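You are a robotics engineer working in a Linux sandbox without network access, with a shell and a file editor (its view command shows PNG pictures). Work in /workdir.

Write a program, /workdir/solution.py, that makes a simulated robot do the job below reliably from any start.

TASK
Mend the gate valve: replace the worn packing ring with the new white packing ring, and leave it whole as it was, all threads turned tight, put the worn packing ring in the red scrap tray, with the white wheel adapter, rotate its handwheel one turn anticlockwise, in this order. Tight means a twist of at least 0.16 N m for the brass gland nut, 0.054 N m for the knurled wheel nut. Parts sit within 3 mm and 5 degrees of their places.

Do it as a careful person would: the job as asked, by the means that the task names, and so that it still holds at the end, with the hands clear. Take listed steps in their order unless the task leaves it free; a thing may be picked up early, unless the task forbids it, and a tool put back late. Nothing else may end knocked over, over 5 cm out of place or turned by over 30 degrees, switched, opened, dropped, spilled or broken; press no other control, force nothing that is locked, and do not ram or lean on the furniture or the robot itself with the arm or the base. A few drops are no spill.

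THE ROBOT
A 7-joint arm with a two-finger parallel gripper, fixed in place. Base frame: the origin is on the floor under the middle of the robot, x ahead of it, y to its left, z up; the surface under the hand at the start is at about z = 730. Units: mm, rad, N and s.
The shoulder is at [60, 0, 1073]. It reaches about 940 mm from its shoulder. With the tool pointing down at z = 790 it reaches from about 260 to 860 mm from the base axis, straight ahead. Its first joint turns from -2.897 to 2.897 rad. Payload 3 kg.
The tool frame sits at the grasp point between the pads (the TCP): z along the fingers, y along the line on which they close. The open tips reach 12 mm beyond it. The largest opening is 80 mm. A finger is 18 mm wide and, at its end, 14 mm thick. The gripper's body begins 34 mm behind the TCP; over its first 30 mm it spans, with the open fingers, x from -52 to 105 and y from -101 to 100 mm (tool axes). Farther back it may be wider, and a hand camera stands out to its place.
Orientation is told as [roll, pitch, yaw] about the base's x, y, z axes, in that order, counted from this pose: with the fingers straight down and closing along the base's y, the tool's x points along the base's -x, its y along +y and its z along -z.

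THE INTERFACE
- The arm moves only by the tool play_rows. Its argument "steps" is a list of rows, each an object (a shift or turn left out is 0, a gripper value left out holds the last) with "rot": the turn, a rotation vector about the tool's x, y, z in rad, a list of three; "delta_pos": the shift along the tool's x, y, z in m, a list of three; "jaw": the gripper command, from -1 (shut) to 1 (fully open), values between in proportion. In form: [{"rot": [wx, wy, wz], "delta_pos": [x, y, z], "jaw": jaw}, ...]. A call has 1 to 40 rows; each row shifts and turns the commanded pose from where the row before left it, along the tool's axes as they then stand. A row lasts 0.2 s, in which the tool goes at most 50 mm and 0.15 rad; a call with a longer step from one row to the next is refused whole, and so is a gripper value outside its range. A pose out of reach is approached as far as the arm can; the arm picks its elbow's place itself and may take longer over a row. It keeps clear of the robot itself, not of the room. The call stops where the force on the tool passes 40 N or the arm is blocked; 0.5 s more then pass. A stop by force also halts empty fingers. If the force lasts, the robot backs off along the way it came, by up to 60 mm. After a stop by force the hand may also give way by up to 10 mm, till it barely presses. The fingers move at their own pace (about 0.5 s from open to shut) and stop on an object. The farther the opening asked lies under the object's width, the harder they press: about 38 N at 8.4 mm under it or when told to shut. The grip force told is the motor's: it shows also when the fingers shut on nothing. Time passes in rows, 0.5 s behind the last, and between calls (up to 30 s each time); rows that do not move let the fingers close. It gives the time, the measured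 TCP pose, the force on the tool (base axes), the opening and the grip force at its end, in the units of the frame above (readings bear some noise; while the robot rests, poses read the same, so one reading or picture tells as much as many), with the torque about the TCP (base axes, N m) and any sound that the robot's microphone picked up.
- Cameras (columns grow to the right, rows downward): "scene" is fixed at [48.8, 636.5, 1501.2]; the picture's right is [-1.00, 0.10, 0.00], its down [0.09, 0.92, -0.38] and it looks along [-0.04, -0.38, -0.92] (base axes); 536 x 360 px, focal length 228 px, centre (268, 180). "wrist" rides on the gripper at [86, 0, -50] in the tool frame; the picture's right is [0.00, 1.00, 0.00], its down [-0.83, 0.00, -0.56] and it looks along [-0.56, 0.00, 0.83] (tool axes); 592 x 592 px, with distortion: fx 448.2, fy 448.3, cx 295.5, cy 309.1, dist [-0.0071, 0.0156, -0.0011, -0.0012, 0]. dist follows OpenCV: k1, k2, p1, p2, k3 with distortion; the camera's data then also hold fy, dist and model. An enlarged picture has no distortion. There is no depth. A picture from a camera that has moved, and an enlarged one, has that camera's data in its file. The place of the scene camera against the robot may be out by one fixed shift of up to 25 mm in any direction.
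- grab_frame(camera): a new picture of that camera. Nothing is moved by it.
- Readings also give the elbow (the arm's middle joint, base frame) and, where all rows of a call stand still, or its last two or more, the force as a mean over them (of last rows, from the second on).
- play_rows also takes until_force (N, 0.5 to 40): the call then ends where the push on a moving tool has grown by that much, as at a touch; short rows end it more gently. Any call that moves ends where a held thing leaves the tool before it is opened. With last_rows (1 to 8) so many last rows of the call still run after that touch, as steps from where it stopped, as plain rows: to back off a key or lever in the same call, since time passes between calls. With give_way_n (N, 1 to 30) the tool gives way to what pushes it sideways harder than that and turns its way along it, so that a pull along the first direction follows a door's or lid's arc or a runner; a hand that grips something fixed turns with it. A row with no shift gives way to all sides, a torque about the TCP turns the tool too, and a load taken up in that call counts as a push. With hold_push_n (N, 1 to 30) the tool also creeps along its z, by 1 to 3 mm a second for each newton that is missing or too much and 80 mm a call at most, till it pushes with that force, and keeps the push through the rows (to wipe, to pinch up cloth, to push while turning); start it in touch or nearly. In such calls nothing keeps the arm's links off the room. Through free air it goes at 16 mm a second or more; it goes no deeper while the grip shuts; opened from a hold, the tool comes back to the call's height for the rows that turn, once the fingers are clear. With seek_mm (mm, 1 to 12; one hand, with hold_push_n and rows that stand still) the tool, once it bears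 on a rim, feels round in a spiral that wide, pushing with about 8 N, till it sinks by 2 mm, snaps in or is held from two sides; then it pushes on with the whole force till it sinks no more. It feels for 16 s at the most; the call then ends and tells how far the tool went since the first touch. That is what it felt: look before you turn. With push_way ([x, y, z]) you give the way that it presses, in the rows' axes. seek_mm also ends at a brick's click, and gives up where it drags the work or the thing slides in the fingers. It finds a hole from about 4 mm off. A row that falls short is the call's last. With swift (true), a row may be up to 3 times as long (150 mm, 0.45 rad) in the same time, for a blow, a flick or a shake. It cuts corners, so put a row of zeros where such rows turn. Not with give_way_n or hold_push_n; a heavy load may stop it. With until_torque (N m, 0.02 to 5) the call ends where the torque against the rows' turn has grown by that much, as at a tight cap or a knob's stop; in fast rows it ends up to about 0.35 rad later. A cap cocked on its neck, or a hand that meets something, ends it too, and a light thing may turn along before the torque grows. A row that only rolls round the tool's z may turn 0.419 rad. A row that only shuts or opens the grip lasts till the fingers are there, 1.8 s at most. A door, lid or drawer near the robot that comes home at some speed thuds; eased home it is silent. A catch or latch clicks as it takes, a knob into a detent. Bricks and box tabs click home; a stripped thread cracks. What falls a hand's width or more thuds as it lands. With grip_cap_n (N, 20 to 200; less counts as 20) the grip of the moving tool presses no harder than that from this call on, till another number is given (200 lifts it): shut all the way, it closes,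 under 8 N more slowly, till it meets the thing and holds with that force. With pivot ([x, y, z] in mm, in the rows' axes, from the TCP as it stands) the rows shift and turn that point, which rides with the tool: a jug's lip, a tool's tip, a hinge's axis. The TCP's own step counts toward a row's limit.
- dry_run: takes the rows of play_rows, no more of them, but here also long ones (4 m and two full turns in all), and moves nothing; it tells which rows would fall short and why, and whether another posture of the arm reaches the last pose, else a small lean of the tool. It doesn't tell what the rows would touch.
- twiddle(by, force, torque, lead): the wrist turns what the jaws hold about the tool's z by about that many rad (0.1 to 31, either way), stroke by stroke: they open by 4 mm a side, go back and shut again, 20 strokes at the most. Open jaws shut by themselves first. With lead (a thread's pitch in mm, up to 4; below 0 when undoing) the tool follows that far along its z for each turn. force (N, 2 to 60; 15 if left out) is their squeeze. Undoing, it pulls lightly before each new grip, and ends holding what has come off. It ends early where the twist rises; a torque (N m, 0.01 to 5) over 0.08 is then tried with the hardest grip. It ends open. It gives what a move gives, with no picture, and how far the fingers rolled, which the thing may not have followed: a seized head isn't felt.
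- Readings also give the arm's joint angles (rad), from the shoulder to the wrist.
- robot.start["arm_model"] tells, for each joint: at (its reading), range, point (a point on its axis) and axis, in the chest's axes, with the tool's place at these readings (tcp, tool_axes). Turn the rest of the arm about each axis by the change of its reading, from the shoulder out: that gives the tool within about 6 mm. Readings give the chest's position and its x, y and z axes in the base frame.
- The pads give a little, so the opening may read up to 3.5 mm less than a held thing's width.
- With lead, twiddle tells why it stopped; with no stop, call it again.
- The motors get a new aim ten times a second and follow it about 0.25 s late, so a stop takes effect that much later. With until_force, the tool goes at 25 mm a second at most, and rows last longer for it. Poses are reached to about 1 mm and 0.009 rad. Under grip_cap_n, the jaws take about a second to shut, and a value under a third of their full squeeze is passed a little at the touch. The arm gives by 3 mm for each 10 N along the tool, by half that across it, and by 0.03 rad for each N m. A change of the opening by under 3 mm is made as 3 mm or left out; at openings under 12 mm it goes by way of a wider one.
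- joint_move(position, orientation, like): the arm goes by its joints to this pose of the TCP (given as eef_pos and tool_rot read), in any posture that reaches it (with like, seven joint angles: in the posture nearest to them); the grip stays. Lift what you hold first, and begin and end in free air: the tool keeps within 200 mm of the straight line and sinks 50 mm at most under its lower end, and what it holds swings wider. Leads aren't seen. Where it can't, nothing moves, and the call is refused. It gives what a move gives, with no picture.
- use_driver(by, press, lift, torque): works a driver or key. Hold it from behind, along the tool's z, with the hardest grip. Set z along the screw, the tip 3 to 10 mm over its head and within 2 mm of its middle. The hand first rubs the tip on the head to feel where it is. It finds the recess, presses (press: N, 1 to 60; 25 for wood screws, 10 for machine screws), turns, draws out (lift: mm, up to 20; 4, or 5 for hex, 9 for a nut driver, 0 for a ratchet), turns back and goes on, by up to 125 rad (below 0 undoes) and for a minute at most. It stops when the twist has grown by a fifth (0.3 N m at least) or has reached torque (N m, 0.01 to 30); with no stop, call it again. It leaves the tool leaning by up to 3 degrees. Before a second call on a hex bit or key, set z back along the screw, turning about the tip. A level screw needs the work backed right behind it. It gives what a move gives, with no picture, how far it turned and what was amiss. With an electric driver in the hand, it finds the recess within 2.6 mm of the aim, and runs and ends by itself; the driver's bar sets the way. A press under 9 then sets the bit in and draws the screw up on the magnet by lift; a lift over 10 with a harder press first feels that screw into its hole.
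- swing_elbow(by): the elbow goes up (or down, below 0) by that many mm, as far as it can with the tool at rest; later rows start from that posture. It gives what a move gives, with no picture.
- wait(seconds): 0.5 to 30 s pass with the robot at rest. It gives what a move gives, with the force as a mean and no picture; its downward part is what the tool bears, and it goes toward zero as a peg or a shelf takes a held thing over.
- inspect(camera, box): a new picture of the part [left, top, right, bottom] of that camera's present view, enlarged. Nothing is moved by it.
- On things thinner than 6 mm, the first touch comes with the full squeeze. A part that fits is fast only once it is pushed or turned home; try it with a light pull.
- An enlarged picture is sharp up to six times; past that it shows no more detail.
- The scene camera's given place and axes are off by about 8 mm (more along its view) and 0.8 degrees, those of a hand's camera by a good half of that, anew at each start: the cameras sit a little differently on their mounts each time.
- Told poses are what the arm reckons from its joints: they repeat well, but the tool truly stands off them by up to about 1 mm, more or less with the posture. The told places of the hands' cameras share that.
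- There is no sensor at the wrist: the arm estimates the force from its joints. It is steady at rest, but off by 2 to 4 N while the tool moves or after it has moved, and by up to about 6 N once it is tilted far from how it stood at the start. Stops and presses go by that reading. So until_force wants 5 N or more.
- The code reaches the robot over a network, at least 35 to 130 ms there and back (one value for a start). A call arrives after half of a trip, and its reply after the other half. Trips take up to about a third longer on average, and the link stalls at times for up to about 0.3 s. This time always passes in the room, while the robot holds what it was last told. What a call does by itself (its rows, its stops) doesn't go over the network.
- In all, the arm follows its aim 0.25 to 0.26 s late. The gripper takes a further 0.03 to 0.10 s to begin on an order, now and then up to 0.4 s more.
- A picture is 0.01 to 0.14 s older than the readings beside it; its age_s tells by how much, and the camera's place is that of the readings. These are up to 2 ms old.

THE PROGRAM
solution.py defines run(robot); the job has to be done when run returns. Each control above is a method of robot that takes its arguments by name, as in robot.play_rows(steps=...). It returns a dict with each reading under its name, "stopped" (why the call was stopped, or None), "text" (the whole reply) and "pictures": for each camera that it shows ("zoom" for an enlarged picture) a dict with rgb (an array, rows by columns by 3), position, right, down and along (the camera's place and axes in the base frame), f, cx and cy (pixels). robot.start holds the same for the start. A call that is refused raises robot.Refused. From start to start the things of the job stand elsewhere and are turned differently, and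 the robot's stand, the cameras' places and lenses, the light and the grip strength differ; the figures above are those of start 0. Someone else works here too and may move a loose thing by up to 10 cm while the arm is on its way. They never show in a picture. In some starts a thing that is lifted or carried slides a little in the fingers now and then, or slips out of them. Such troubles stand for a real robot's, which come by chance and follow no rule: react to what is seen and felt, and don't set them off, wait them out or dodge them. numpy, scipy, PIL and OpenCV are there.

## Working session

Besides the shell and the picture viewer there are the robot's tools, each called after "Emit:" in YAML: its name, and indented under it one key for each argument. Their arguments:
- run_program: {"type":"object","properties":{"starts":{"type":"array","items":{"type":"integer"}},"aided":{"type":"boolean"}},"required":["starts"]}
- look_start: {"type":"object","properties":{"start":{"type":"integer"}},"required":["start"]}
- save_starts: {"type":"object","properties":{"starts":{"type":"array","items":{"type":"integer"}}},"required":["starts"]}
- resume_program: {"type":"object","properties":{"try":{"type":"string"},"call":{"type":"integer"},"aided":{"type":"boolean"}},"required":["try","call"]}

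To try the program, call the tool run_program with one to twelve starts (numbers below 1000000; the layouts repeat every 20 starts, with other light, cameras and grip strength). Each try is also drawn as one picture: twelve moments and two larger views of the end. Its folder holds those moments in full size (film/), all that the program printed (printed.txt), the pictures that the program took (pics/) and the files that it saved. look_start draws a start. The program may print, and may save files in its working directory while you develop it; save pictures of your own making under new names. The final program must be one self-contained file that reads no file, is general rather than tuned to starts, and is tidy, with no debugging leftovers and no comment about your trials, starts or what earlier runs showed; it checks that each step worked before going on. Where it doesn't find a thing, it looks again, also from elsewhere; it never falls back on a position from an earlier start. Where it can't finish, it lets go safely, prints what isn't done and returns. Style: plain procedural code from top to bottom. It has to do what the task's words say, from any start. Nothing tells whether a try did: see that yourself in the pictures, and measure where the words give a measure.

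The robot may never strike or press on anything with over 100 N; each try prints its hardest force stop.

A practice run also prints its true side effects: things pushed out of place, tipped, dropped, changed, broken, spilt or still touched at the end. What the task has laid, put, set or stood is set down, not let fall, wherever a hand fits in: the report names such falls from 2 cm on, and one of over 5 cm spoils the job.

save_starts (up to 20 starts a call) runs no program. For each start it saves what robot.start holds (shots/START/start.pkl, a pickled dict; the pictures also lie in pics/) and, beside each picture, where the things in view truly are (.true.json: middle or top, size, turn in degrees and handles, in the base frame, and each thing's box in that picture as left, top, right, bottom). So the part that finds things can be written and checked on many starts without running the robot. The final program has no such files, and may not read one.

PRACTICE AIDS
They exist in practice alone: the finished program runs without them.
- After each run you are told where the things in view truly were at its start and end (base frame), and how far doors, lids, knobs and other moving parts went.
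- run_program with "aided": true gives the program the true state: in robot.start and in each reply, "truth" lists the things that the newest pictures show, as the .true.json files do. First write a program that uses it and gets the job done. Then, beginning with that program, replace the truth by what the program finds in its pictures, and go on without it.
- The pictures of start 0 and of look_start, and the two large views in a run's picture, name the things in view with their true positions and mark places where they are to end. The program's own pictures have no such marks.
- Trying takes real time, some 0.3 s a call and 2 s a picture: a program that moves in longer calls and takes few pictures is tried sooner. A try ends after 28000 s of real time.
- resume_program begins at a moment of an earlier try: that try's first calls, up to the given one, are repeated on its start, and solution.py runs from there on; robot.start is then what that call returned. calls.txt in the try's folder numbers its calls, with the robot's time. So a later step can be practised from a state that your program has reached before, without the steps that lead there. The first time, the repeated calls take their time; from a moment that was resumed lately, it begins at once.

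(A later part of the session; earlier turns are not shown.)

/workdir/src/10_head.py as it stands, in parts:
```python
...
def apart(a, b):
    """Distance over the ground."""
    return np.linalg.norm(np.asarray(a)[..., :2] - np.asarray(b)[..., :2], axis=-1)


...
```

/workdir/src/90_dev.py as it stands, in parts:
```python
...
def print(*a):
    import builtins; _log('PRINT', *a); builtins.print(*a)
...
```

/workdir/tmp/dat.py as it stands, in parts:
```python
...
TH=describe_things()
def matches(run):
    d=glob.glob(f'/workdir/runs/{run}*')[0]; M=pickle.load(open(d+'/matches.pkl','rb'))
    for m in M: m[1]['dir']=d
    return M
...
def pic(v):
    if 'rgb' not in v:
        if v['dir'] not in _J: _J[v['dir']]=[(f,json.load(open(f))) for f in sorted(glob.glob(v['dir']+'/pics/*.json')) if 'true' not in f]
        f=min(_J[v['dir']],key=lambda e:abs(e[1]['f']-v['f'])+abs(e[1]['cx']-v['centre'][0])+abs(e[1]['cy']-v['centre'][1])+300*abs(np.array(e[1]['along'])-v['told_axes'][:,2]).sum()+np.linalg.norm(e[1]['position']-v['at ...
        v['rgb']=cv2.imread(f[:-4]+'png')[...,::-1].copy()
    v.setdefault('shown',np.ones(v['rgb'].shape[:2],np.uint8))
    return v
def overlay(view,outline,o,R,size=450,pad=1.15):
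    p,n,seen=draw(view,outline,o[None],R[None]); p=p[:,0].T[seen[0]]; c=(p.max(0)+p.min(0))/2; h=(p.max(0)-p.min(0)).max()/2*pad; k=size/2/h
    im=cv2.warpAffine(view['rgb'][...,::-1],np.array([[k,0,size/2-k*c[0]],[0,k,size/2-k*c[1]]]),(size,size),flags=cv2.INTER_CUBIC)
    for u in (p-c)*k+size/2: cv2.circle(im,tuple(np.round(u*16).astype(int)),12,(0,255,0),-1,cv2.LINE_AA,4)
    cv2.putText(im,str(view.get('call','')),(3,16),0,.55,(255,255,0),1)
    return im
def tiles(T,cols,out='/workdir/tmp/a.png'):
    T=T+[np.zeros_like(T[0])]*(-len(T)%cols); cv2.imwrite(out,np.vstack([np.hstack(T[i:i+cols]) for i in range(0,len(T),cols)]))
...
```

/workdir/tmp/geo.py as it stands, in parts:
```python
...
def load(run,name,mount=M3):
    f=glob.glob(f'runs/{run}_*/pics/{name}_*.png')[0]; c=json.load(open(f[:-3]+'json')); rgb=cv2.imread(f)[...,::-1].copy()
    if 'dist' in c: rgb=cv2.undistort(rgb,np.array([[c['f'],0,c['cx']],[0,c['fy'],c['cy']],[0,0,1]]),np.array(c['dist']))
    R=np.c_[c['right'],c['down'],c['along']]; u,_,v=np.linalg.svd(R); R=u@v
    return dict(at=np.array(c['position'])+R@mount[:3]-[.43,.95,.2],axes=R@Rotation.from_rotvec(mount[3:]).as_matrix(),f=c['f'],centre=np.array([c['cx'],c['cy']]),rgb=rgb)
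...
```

```bash
cd /workdir && cat tmp/e4.py | head -40; grep -i -m6 "dry\|short" runs/031_start2/log.txt | cut -c1-400; python3 - <<'EOF'
import pickle,glob
s=pickle.load(open(sorted(glob.glob('/workdir/shots/*/start.pkl'))[0],'rb')); print(s['arm_model'])
EOF
for s in 1 2 17; do grep -B7 "SETUP the arm \(does\|fell short of its aim (out\)" runs/033_start$s/log.txt | grep "grip \[\|place \[\|swing\|SETUP" | cut -c1-200; done
```

```text
def extra(job):
    P = np.array([247., 431, 730]); yaw = np.radians(135)
    go(job, P + UP * 300); go(job, P + UP * 200, hand(yaw))
    open_to(job, 50)
    for lean in (0, -0.2, -0.3, -0.4, -0.5, -0.7, -1.0, 0.5, 0.7, 0.9, 1.1, 1.25, 1.4, 1.5, 1.57, 1.7):
        s, c = np.sin(abs(lean)), np.cos(lean)
        safe = max(16, (108 if lean < 0 else 54) * s - 34 * c, (lean > 1.2) * (75 * s - 207 * c)) + 14
        try:
            go(job, P + UP * 140, hand(yaw, lean)); go(job, P + UP * safe, pace=15); settle(job)
            t = feel_down(job, 735, pace=1.5, force=6)
            print('lean', lean, 'safe %.0f' % safe, 'touch', t, 'z %.1f' % (job.at[2] - 730), job.reading['contact_force'], job.reading['ft_torque'], np.round(job.reading['joint angles'], 1))
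            if lean in (1.4, -0.4): job.robot.grab_frame(camera='scene')
            go(job, P + UP * 140, pace=15)
        except Mishap as e: print(lean, e, np.round(job.reading['joint angles'], 1))
    print(job.robot.start['arm_model']['range'])
{'at': [0.9259, -0.2138, 0.00035, 2.23053, 0.0007, 1.12399, 0.92572], 'range': [[-2.86234, 2.86234], [-1.72788, 1.72788], [-2.86234, 2.86234], [0.10472, 3.03687], [-2.86234, 2.86234], [-0.57596, 3.12414], [-3.64774, 2.07694]], 'point': [[60.0, 0.0, 0.0], [60.0, 0.0, 0.0], [19.7, -53.6, 308.8], [68.1, 10.8, 326.3], [297.7, 316.2, 235.2], [297.7, 316.2, 235.2], [350.6, 386.6, 128.2]], 'axis': [[0.0, 0.0, 1.0], [-0.7991, 0.6011, 0.0], [-0.1276, -0.1696, 0.9772], [-0.7993, 0.6009, -0.0001], [0.5422, 0.7212, -0.4312], [-0.7991, 0.6012, 0.0006], [0.0001, 0.0011, -1.0]], 'slides': [False, False, False, False, False, False, False], 'tcp': [350.6, 386.8, 28.2], 'tool_axes': [[-1.0, -0.0001, -0.0001], [-0.0001, 1.0, 0.0011], [0.0001, 0.0011, -1.0]]}
[647] grip [339.59 234.5  746.94] wrist -0.53 lean -0.55 roll -0.00 open 43 room 57.5 0.0s
[649]     swing_elbow {'by': 300} t 771.8 [339.3, 234.0, 901.7] [-0.002, -0.002, 0.164] F [-0.2, -0.6, 0.0] Tz -0.04 w 39.6    [ 0.2 -0.2  0.5  2.8  0.2  0.5  0.4] stop: 
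[653]     swing_elbow {'by': 300} t 778.5 [340.3, 234.5, 777.9] [-0.004, -0.55, 0.159] F [-1.6, 0.3, -1.4] Tz -0.06 w 43.6    [-1.1 -0.7  2.2  2.6  2.8  0.1 -1.6] stop: 
[665] place [ 344.84 -240.18  729.61] [ 319.66 -101.07] r 373 wrist 0.00 lean 0.95 0.0s
[666] PRINT SETUP the arm fell short of its aim (out of reach)
[451] grip [314.04 438.04 747.89] wrist 0.02 lean -0.55 roll 0.00 open 43 room 71.8 0.0s
[458] PRINT SETUP the arm does not reach its aim
[510] grip [372.65 388.67 746.79] wrist 0.00 lean -0.55 roll 0.00 open 35 room 27.8 0.1s
[521] PRINT SETUP the arm does not reach its aim
[572] grip [209.49 336.5  747.48] wrist -0.51 lean -0.55 roll 0.00 open 43 room 70.4 0.0s
[576] PRINT SETUP the arm fell short of its aim (out of reach)
```

```bash
cd /workdir && cat > tmp/t6.py <<'EOF'
exec(open('/workdir/tmp/dat.py').read())
KEY=dict(nut='knurled', wheel='handwheel', gland='gland nut', collar='gland ring', worn='worn')
T=[]; seen={}
for s in (17,2,9,14,1):
    for m in matches(f'033_start{s}'):
        if '/' not in m[0]: continue
        k,f=m[0].split('/'); t=[x for x in m[1]['truth'] if KEY[k] in x['name'] and 'centre' in x]
        if not t or apart(m[5][0],t[0]['centre'])>14 or t[0]['tilt']!=(90 if f=='side' else 180): continue
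        seen.setdefault(m[0],[]).append((s,m))
for k,L in seen.items():
    print(k,[(s,m[1]['call'],int(np.linalg.norm(m[1]['at']-m[5][0])),round(m[5][2],2)) for s,m in L[:9]])
    L=sorted(L,key=lambda e:np.linalg.norm(e[1][1]['at']-e[1][5][0]))
    n,f=k.split('/'); form=[x for x in TH[n].fallen if (x.symmetry==np.pi)==(f=='side')][0]
    for s,m in (L[0],L[len(L)//2]): T.append(overlay(pic(m[1]),form.outline,*m[5][:2],size=360,pad=1.5))
tiles(T,4)
EOF
python3 tmp/t6.py
```

```text
nut/down [(2, 171, 352, 0.44), (2, 188, 350, 0.6), (2, 192, 221, 0.48), (9, 164, 355, 0.54), (9, 171, 221, 0.48), (9, 176, 356, 0.61), (9, 180, 220, 0.49), (9, 187, 227, 0.51), (9, 192, 337, 0.56)]
wheel/down [(2, 358, 224, 0.85), (1, 517, 229, 0.88), (1, 520, 228, 0.88), (1, 523, 98, 0.78)]
gland/side [(9, 591, 340, 0.79), (9, 594, 213, 0.73), (9, 598, 213, 0.79), (9, 601, 99, 0.92), (14, 699, 345, 0.74), (14, 703, 218, 0.73), (14, 707, 218, 0.72), (14, 710, 103, 0.91), (14, 778, 343, 0.74)]
gland/down [(14, 744, 216, 0.84), (14, 747, 218, 0.88), (14, 750, 103, 0.84), (14, 821, 216, 0.85), (14, 824, 219, 0.89), (14, 827, 102, 0.84), (14, 891, 217, 0.82), (14, 894, 218, 0.85), (14, 896, 102, 0.84)]
collar/side [(14, 1458, 392, 0.33), (14, 1538, 365, 0.33), (14, 1630, 388, 0.31), (14, 1713, 368, 0.34), (14, 1803, 390, 0.33)]
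```

View /workdir/tmp/a.png

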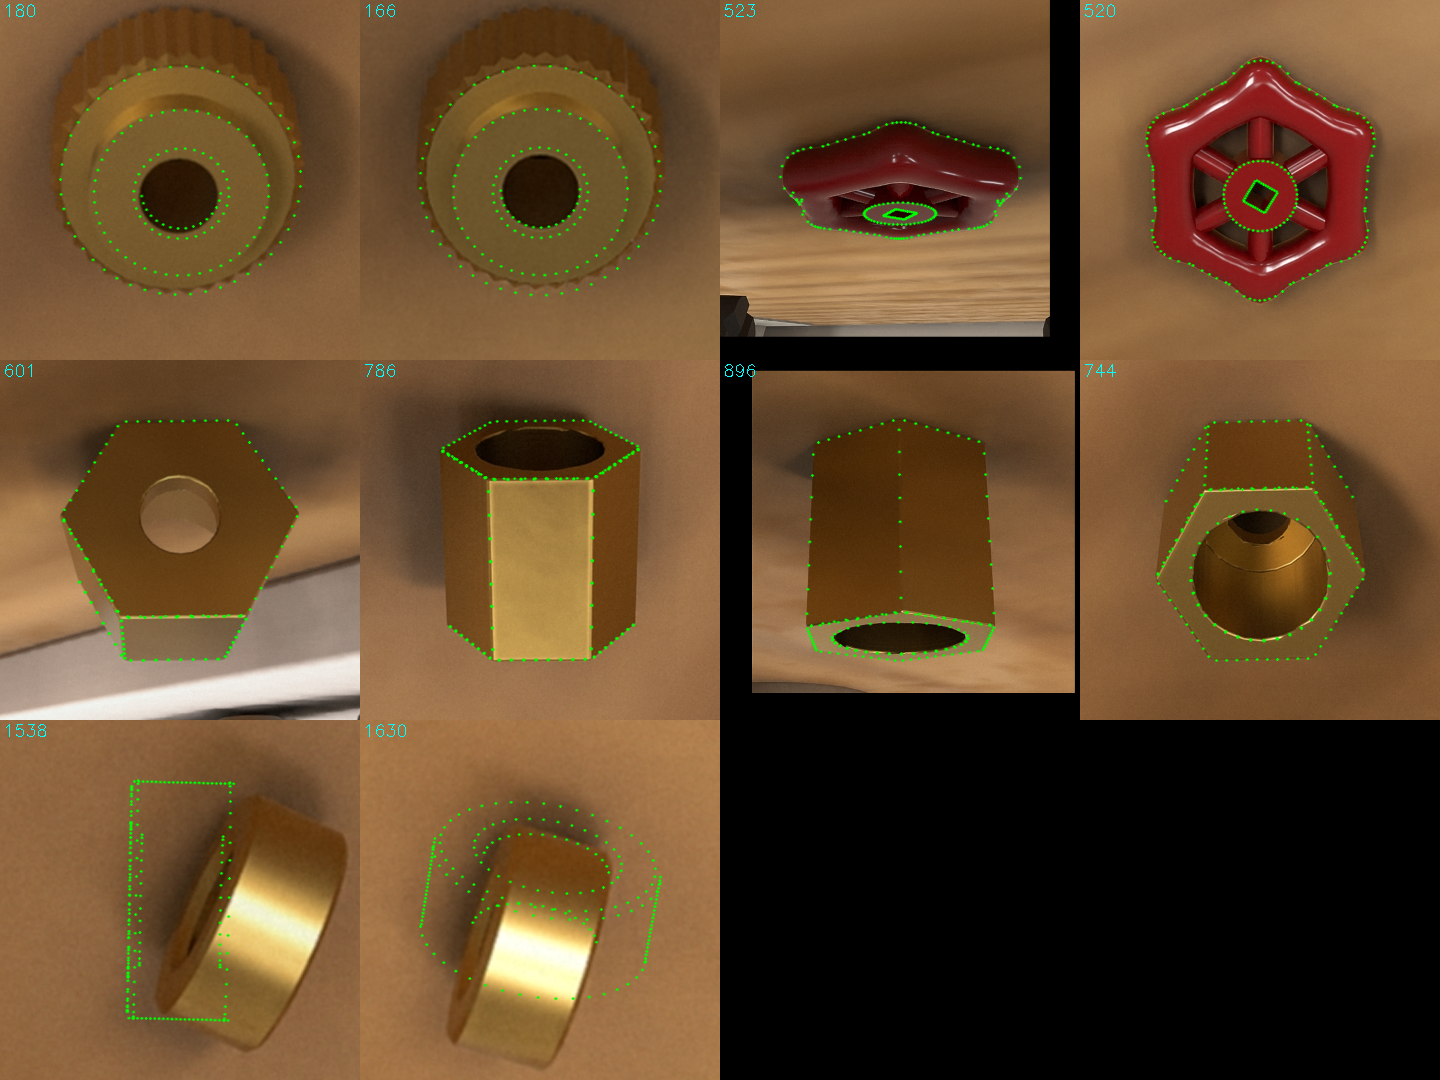

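```bash
cd /workdir && wc -l src/*.py && cat src/10_head.py src/20_vision.py
```

```text
   64 src/10_head.py
  341 src/20_vision.py
  234 src/30_arm.py
  347 src/40_look.py
  418 src/50_job.py
   87 src/90_dev.py
 1491 total
"""Repacks a gate valve, scraps the worn ring and opens the valve by one turn.

Units are mm, rad and N; places are in the robot's base frame. Things are found
by matching their edges in the pictures of the wrist camera.
"""
from itertools import product
from types import SimpleNamespace

import cv2
import numpy as np
from scipy.optimize import least_squares
from scipy.spatial.transform import Rotation

TAU = 2 * np.pi
UP = np.array([0.0, 0.0, 1.0])
FINGERS_DOWN = np.diag([-1.0, 1.0, -1.0])

BENCH = 730.0           # rough height of the bench top
STEM_TIP = 140.0        # heights over the bench top
TRAVEL = 172.0
OVERVIEW = 310.0
GATE = 60.0             # a load keeps this far from the middle of the pipe
FINGER_TIP = 12.0       # along the tool from the TCP
PALM = -34.0
WRIST = (88.0, 207.0)    # from the wrist joint to the TCP, across and along the tool
ARM_LENGTH = 703.0      # the wrist joint keeps within this of the shoulder
WRIST_RANGE = (-1.8, 3.35)   # the hand's yaw against the bearing of the arm
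GIVE = 0.3              # the arm yields by so many mm for each N along the tool
SURE = 0.5              # least score of a match
PLAY = 0.19             # the adapter's free turn on the handwheel, either way
TURN_TOLERANCE = 0.07
TRIES = 8


class Mishap(Exception):
    """A step went wrong and has to be tried again."""


def spin(angle):
    return Rotation.from_euler("z", angle).as_matrix()


def heading(axes):
    """The yaw of a thing (z up) or of the hand (z down), whichever way it leans."""
    up = np.sign(axes[2, 2])
    return np.arctan2(up * axes[1, 0] - axes[0, 1], up * axes[0, 0] + axes[1, 1])


def tilt(axes):
    return np.arccos(np.clip(axes[2, 2], -1, 1))


def wrap(angle, period=TAU):
    return (angle + period / 2) % period - period / 2


def apart(a, b):
    """Distance over the ground."""
    return np.linalg.norm(np.asarray(a)[..., :2] - np.asarray(b)[..., :2], axis=-1)


def box(low, high):
    return np.array(list(product(*zip(low, high))), float)


# ---------------------------------------------------------------- outlines
# An outline is an array of edge points in the thing's own frame (origin at the
# middle of its top, z up). Columns: place (3), tangent (3), the way it must face
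# to be seen (3), and a bulge that moves it sideways in the picture (1), which
# gives the silhouette of a rod or tube round it.

def circle(radius, z, count, side=0):
    """side 0: seen from above; 1: seen from outside; -1: seen from inside."""
    a = (np.arange(count) + 0.5) / count * TAU
    c, s, o = np.cos(a), np.sin(a), np.zeros(count)
    facing = np.c_[side * c, side * s, o + (side == 0)]
    return np.c_[radius * c, radius * s, o + z, -s, c, o, facing, o]


def line(a, b, count, facing=(0, 0, 1), bulge=0.0):
    a, b = np.array(a, float), np.array(b, float)
    k = (np.arange(count)[:, None] + 0.5) / count
    rest = np.r_[(b - a) / np.linalg.norm(b - a), facing, bulge]
    return np.c_[a + k * (b - a), np.tile(rest, (count, 1))]


def polygon(corners, z, count, outside=False):
    """Corners run anticlockwise; outside: each side is seen from outside only."""
    sides = []
    for a, b in zip(corners, np.roll(corners, -1, 0)):
        facing = (b[1] - a[1], a[0] - b[0], 0) if outside else (0, 0, 1)
        sides.append(line([*a, z], [*b, z], count, facing))
    return np.vstack(sides)


def regular(sides, across_flats):
    a = np.arange(sides) * TAU / sides
    return across_flats / 2 / np.cos(np.pi / sides) * np.c_[np.cos(a), np.sin(a)]


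def rectangle(length, width):
    return np.array([[1, 1], [-1, 1], [-1, -1], [1, -1]]) * [length / 2, width / 2]


def ring_outline(outer, bore, height, bevel, bore_bevel):
    return np.vstack([circle(outer - bevel, 0, 40), circle(outer, -bevel, 40, 1),
                      circle(bore + bore_bevel, 0, 32), circle(bore, -bore_bevel, 32, -1),
                      circle(outer, bevel - height, 40, 1)])


def gland_outline(*holes):
    corners = regular(6, 23.78)
    edges = [line([*c, -0.1], [*c, -26], 8, (*c, 0)) for c in corners * 0.997]
    edges += [polygon(regular(6, 23.58), 0, 10), polygon(corners, -0.1, 8, True), polygon(corners, -26, 8, True)]
    for hole in holes:
        edges += [circle(hole + 0.1, 0, 32), circle(hole, -0.1, 32, -1)]
    return np.vstack(edges)


def rim_outline(z):
    """The handwheel's rim: a tube with six lobes."""
    a = np.linspace(0, TAU, 720, endpoint=False)
    radius = np.cos(6 * np.outer(a, range(4))) @ (21.39, 1.72, 0.66, 0.23)
    centre = np.c_[radius * np.cos(a), radius * np.sin(a), np.full(720, z)]
    tangent = np.roll(centre, -1, 0) - np.roll(centre, 1, 0)
    tangent /= np.linalg.norm(tangent, axis=1, keepdims=True)
    rim = np.c_[centre, tangent, np.tile([0, 0, 1, 5.05], (720, 1))]
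    return rim[np.isin(np.arange(720) % 120, (0, 2, 4, 7, 12, 24, 36, 48, 60, 72, 84, 96, 108, 113, 116, 118))]


def wheel_outline(rim_z):
    return np.vstack([rim_outline(rim_z), circle(8.51, 0, 48), polygon(rectangle(5.85, 5.85), 0, 10)])


def nut_outline(top):
    return np.vstack([circle(8.32, top, 48), circle(3.27, top, 32), circle(2.74, top - 0.54, 32, -1)])


def lying_outline(upright, length, girth, rounded):
    """A part on its side with its axis along x, both of its ends like the top of the upright one."""
    edges = []
    for s in (1, -1):
        turn = Rotation.from_euler("zy", [TAU / 4, s * TAU / 4]).as_matrix()
        end = np.c_[(upright[:, :9].reshape(-1, 3) @ turn.T).reshape(-1, 9), upright[:, 9]]
        end[:, :3] += (s * length / 2, 0, -girth / 2)
        edges.append(end)
        if rounded:
            edges.append(line([-length / 2, 0, -girth / 2], [length / 2, 0, -girth / 2], 24, bulge=s * girth / 2))
    return np.vstack(edges)


def adapter_outline():
    """A disc with a rounded fin along x."""
    edges = [circle(36, -44, 60), circle(36, -60, 40, 1)]
    for s in (1, -1):
        edges += [line([-28, 2.1 * s, -4.9], [28, 2.1 * s, -4.9], 20, (0, -s, 0.2), -4.9 * s),
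                  line([29.3 * s, -3, -4.9], [29.3 * s, 3, -4.9], 4, (-s, 0, 0.2), 4.9 * s),
                  line([33.84 * s, -6, -43], [33.84 * s, 6, -43], 6, (s, 0, 0))]
        edges += [line([33.39 * s, y, -43], [33.39 * s, y, -31], 6, (s, 0, -0.3)) for y in (6.94, -6.94)]
    return np.vstack(edges)


def describe(name, outline, radius, height, **more):
    """The sizes of a thing. A gripper at the thing's yaw takes it the right way.

    symmetry: the turn after which it looks the same (0: it is round).
    hold: height of the TCP over its top in a grip; width: the opening then.
    seat: height of its top over the bench when it is on the valve;
    rest: how much higher it stands before it is screwed down.
    fallen: the other ways in which it can lie, described as things of their own;
    tip: for these, the hand's lean at which it is let go to turn it over.
    """
    usual = dict(symmetry=0, grain=0.13, colour=None, squeeze=200, lean=0, rest=0, lead=0, fallen=(), tip=0,
                 at=None, axes=np.eye(3), mounted=False, home=None, shunned=())
    return SimpleNamespace(name=name, outline=outline, radius=radius, height=height, **{**usual, **more})


def on_its_side(part, upright, length, girth, rounded=True):
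    return describe(part.name, lying_outline(upright, length, girth, rounded), part.radius + 2, girth,
                    hold=-girth / 2, width=part.width + 1, squeeze=part.squeeze, symmetry=TAU / 2, grain=0.25,
                    tip=0.95)


def upside_down(part, outline, tip=0.95):
    return describe(part.name, outline, part.radius, part.height, hold=-part.height / 3, width=part.width,
                    symmetry=part.symmetry, grain=part.grain, colour=part.colour, tip=tip)


def describe_things():
    ring = ring_outline(7.74, 4.3, 7.96, 0.55, 0.76)
    nut = describe("wheel nut", nut_outline(0), 9, 14, hold=3, width=16.7, seat=143, rest=3,
                   lead=1.0, pinch=20, torque=0.09)
    wheel = describe("handwheel", wheel_outline(-3.59), 29, 9, hold=4.3, width=49, seat=129, rest=1,
                     symmetry=TAU / 6, grain=0.3, colour="red")
    gland = describe("gland nut", gland_outline(4.58), 14, 26, hold=2.5, width=23.4, seat=107, rest=4,
                     symmetry=TAU / 6, lead=1.5, pinch=30, torque=0.25)
    collar = describe("gland ring", ring_outline(7.81, 4.3, 7.03, 0.42, 0.76), 8, 7, hold=6.5, width=14.6,
                      seat=103, squeeze=20)
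    worn = describe("worn packing ring", ring, 8, 8, hold=5.8, width=14.3, seat=96, squeeze=20, lean=0.6)
    new = describe("new packing ring", ring, 8, 8, hold=6.0, width=14.3, seat=96, squeeze=20)
    nut.fallen = (on_its_side(nut, np.vstack([circle(8.32, 0, 32), circle(8.32, 0, 32, 1)]), 12, 16.6),
                  upside_down(nut, np.vstack([nut_outline(0)[48:], circle(8.32, -2, 48), circle(6, 0, 48)])))
    gland.fallen = (on_its_side(gland, gland_outline(), 26, 23.8, rounded=False),
                    upside_down(gland, gland_outline(9)))
    wheel.fallen = (upside_down(wheel, wheel_outline(-5.41), tip=1.3),)
    for part in (collar, worn, new):
        part.fallen = (on_its_side(part, part.outline[:-40], part.height, 15.5),)
    return dict(
        nut=nut, wheel=wheel, gland=gland, collar=collar, worn=worn, new=new,
        crown=describe("handwheel with its nut", np.vstack([rim_outline(-3.59), nut_outline(14)[::2]]), 29, 9,
                       seat=129, symmetry=TAU / 6, grain=0.3),
        adapter=describe("wheel adapter", adapter_outline(), 36, 60, hold=-12, width=13.7, seat=178,
                         symmetry=TAU / 2, grain=0.35, colour="pale"),
        tray=describe("scrap tray", polygon(rectangle(106, 85), 0, 24), 70, 26,
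                      symmetry=TAU / 2, grain=0.8, colour="red"),
        plate=describe("base plate", polygon(rectangle(410, 90), 0, 40), 210, 12, symmetry=TAU / 2, grain=1.5))


# ---------------------------------------------------------------- matching

def project(view, points):
    q = (np.asarray(points, float) - view["at"]) @ view["axes"]
    return q[..., :2] / q[..., 2:] * view["f"] + view["centre"]


def on_plane(view, pixels, z):
    d = (np.asarray(pixels, float) - view["centre"]) / view["f"]
    ray = np.concatenate([d, np.ones_like(d[..., :1])], -1) @ view["axes"].T
    return view["at"] + ray * (z - view["at"][2]) / ray[..., 2:]


def hide(view, points):
    """Leaves out of the view whatever lies behind the hull of these points."""
    points = points[(points - view["at"]) @ view["axes"][:, 2] > 10]
    if len(points):
        cv2.fillConvexPoly(view["shown"], cv2.convexHull(project(view, points).astype(np.int32)), 0)


def placed(origin, axes, steps):
    """Poses from steps (shift, then turn, both in the given axes)."""
    turns = Rotation.from_euler("zyx", steps[..., :2:-1]).as_matrix()
    return origin + steps[..., :3] @ axes.T, axes @ turns


def draw(view, outline, origins, axes):
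    """Pixels, picture normals and visibility of an outline at many poses."""
    kind = np.float32 if len(origins) > 1 else np.float64
    turn = (view["axes"].T @ axes).astype(kind).transpose(1, 0, 2)
    shift = ((origins - view["at"]) @ view["axes"]).astype(kind).T
    o = outline.T.astype(kind)
    q, t, facing = turn @ o[:3] + shift[..., None], turn @ o[3:6], turn @ o[6:9]
    normal = np.array([q[1] * t[2] - t[1] * q[2], t[0] * q[2] - q[0] * t[2]])
    normal /= np.hypot(*normal) + 1e-9
    pixels = q[:2] / q[2]
    if o[9].any():
        slant = np.sqrt(1 + (pixels * normal).sum(0) ** 2)
        pixels += normal * slant * o[9] / q[2]
    pixels = pixels * kind(view["f"]) + view["centre"].astype(kind)[:, None, None]
    return pixels, normal, (facing * q).sum(0) < 0


def edge_field(view, blur):
    """Per pixel: the edge's direction (as a doubled angle) whatever its contrast, and 1 if hidden."""
    smooth = cv2.GaussianBlur(16 * np.sqrt(view["rgb"].astype(np.float32) + 10), (0, 0), blur)
    gx = cv2.Sobel(smooth, cv2.CV_32F, 1, 0) * blur / 8
    gy = cv2.Sobel(smooth, cv2.CV_32F, 0, 1) * blur / 8
    xx, yy, xy = (gx * gx).mean(2), (gy * gy).mean(2), (gx * gy).mean(2)
    shown = view["shown"] / (xx + yy + 1.5)
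    return np.dstack([(xx - yy) * shown, 2 * xy * shown, 1 - view["shown"]]).astype(np.float32)


def agreement(view, field, outline, origins, axes):
    scores = []
    for i in range(0, len(origins), 4000):
        (u, v), (nx, ny), seen = draw(view, outline, origins[i:i + 4000], axes[i:i + 4000])
        e = cv2.remap(field, u.astype(np.float32), v.astype(np.float32), cv2.INTER_LINEAR, borderValue=(0, 0, 1))
        along = e[..., 0] * (nx * nx - ny * ny) + e[..., 1] * 2 * nx * ny
        count = np.maximum((seen * (1 - e[..., 2])).sum(1), 0.75 * seen.sum(1))
        scores.append((along * seen).sum(1) / (count + 1))
    return np.concatenate(scores)


def edge_points(view, outline, origin, axes, reach):
    """The strongest edge within reach (pixels) of each visible outline point."""
    pixels, normal, seen = draw(view, outline, origin[None], axes[None])
    pixels, normal = pixels[:, 0].T, normal[:, 0].T
    smooth = cv2.GaussianBlur(view["rgb"].astype(np.float32), (0, 0), 0.9)
    offsets = np.arange(-reach - 0.5, reach + 0.51, 0.25)
    probe = pixels[:, None] + offsets[:, None] * normal[:, None]
    tangent = normal[:, None, ::-1] * [1, -1]
    profile = sum(cv2.remap(smooth, (probe + k * tangent).astype(np.float32), None, cv2.INTER_CUBIC)
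                  for k in (-1.5, 0, 1.5)) / 3
    slope = np.linalg.norm(profile[:, 4:] - profile[:, :-4], axis=2)
    peak = slope.argmax(1)
    good = seen[0] & (peak > 0) & (peak < slope.shape[1] - 1) & (slope.max(1) > 1.5)
    good &= cv2.remap(view["shown"], probe.astype(np.float32), None, cv2.INTER_NEAREST).all(1)
    return (pixels + offsets[peak + 2, None] * normal)[good], good


def misses(view, outline, origin, axes, points):
    """How far (pixels) the drawn outline runs from the edge points found for it."""
    pixels, normal, _ = draw(view, outline, origin[None], axes[None])
    return ((pixels[:, 0].T - points) * normal[:, 0].T).sum(1)


def match(view, outline, origin, span, axes=np.eye(3), grain=0.13):
    """Finds an outline within +-span (3 shifts, 3 turns) of a pose.

    grain is the size (mm) of the finest detail to be matched. Returns the
    origin, the axes and a score from about 0 (nothing) to 1 (every edge seen).
    """
    origin, span = np.array(origin, float), np.array(span, float)
    scale = view["f"] / abs((origin - view["at"]) @ view["axes"][:, 2])
    size = np.linalg.norm(outline[:, :2], axis=1).max()
    lever = np.array([1, 1, 1, size, size, size])
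    grain = max(grain, 0.9 / scale)
    coarse = max(3 * grain, 0.45)
    cells = np.maximum(1, span * lever / coarse / [1, 1, 2, 3, 3, 1.5]).prod()
    random = np.random.default_rng(0)
    steps = random.uniform(-1, 1, (int(np.clip(8 * cells, 3000, 120000)), 6)) * span
    for blur in np.geomspace(coarse, grain, 5):
        field = edge_field(view, max(0.9, blur * scale))
        for _ in range(2):
            scores = agreement(view, field, outline, *placed(origin, axes, steps))
            best = steps[np.argsort(-scores)[:150]]
            jitter = random.normal(size=(3000, 6)) * blur / lever * random.choice([0.5, 1.5], (3000, 1))
            slide = (origin - view["at"]) @ axes
            slide *= 8 * blur / np.linalg.norm(slide) * (span[2] > 0)
            jitter[:, :3] += random.normal(size=(3000, 1)) * slide
            steps = np.vstack([best, np.clip(np.repeat(best, 20, 0) + jitter, -span, span)])
    step, free = best[0], span > 0

    def pose(values):
        step[free] = values
        return placed(origin, axes, step)

    for reach in (2.2, 1.6):
        points, good = edge_points(view, outline, *pose(step[free]), max(1.5, reach * grain * scale))
        if good.sum() < 15:
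            break
        before = step[free].copy()
        fit = least_squares(
            lambda x: np.r_[misses(view, outline[good], *pose(before + x / lever[free]), points), 0.2 * x],
            np.zeros(free.sum()), loss="cauchy", f_scale=0.6)
        pose(before + fit.x / lever[free])
    found, turned = pose(step[free])
    return found, turned, float(agreement(view, field, outline, found[None], turned[None])[0])


def tints(view):
    """Logarithms of red to green and of green to blue, per pixel."""
    level = np.log(cv2.GaussianBlur(view["rgb"].astype(np.float32), (0, 0), 1.5) + 6)
    return level[..., :2] - level[..., 1:]


def coloured(view, colour):
    red, yellow = np.moveaxis(tints(view) - view["white"], 2, 0)
    if colour == "red":
        return (red > 0.55) & (yellow < 0.35)
    if colour == "blue":
        return (red < -0.2) & (yellow < -0.2)
    if colour == "pale":
        return abs(red + yellow) < 0.25
    return (red > 0.08) & (red < 0.5) & (yellow < 0.65) & (red + yellow > 0.25)


def sample(view, image, points):
    """An image of the view at these points in space; 0 outside of it."""
    pixels = project(view, points)
    pixels[(points - view["at"]) @ view["axes"][:, 2] < 10] = -1
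    column, row = np.round(pixels).astype(int).T
    inside = (column >= 0) & (row >= 0) & (column < image.shape[1]) & (row < image.shape[0])
    return np.where(inside, image[row * inside, column * inside], 0)


def lattice(centre, reach, pitch):
    line_up = np.arange(-reach, reach + 1e-6, pitch)
    x, y = np.meshgrid(line_up, line_up)
    return centre + np.c_[x.ravel(), y.ravel(), np.zeros(x.size)]


def proposals(view, thing, centre, reach, colour, avoid):
    """The likeliest poses of a thing, level with centre, away from the places to avoid."""
    scale = view["f"] / np.linalg.norm(centre - view["at"])
    blur = max(3.8 * thing.grain, thing.radius / 20, 0.9 / scale)
    places = lattice(centre, reach, 1.4 * blur)
    share = np.ones(view["rgb"].shape[:2], np.float32)
    if colour:
        share = cv2.blur(coloured(view, colour).astype(np.float32), (int(40 * scale) + 1,) * 2)
    places = places[sample(view, share, places) > 0.25]
    for other in avoid:
        places = places[apart(places, other.at) > other.radius]
    if not len(places):
        return []
    field = edge_field(view, blur * scale)
    turns = spin(np.arange(0, thing.symmetry + 1e-6, 2.5 * blur / thing.radius)[:, None])
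    scores = np.array([agreement(view, field, thing.outline[::2], places, np.tile(turn, (len(places), 1, 1)))
                       for turn in turns])
    found = []
    while len(found) < 3 and scores.max() > 0.3:
        turn, place = np.unravel_index(scores.argmax(), scores.shape)
        found.append((places[place], turns[turn]))
        scores[:, apart(places, places[place]) < thing.radius] = 0
    return found
```

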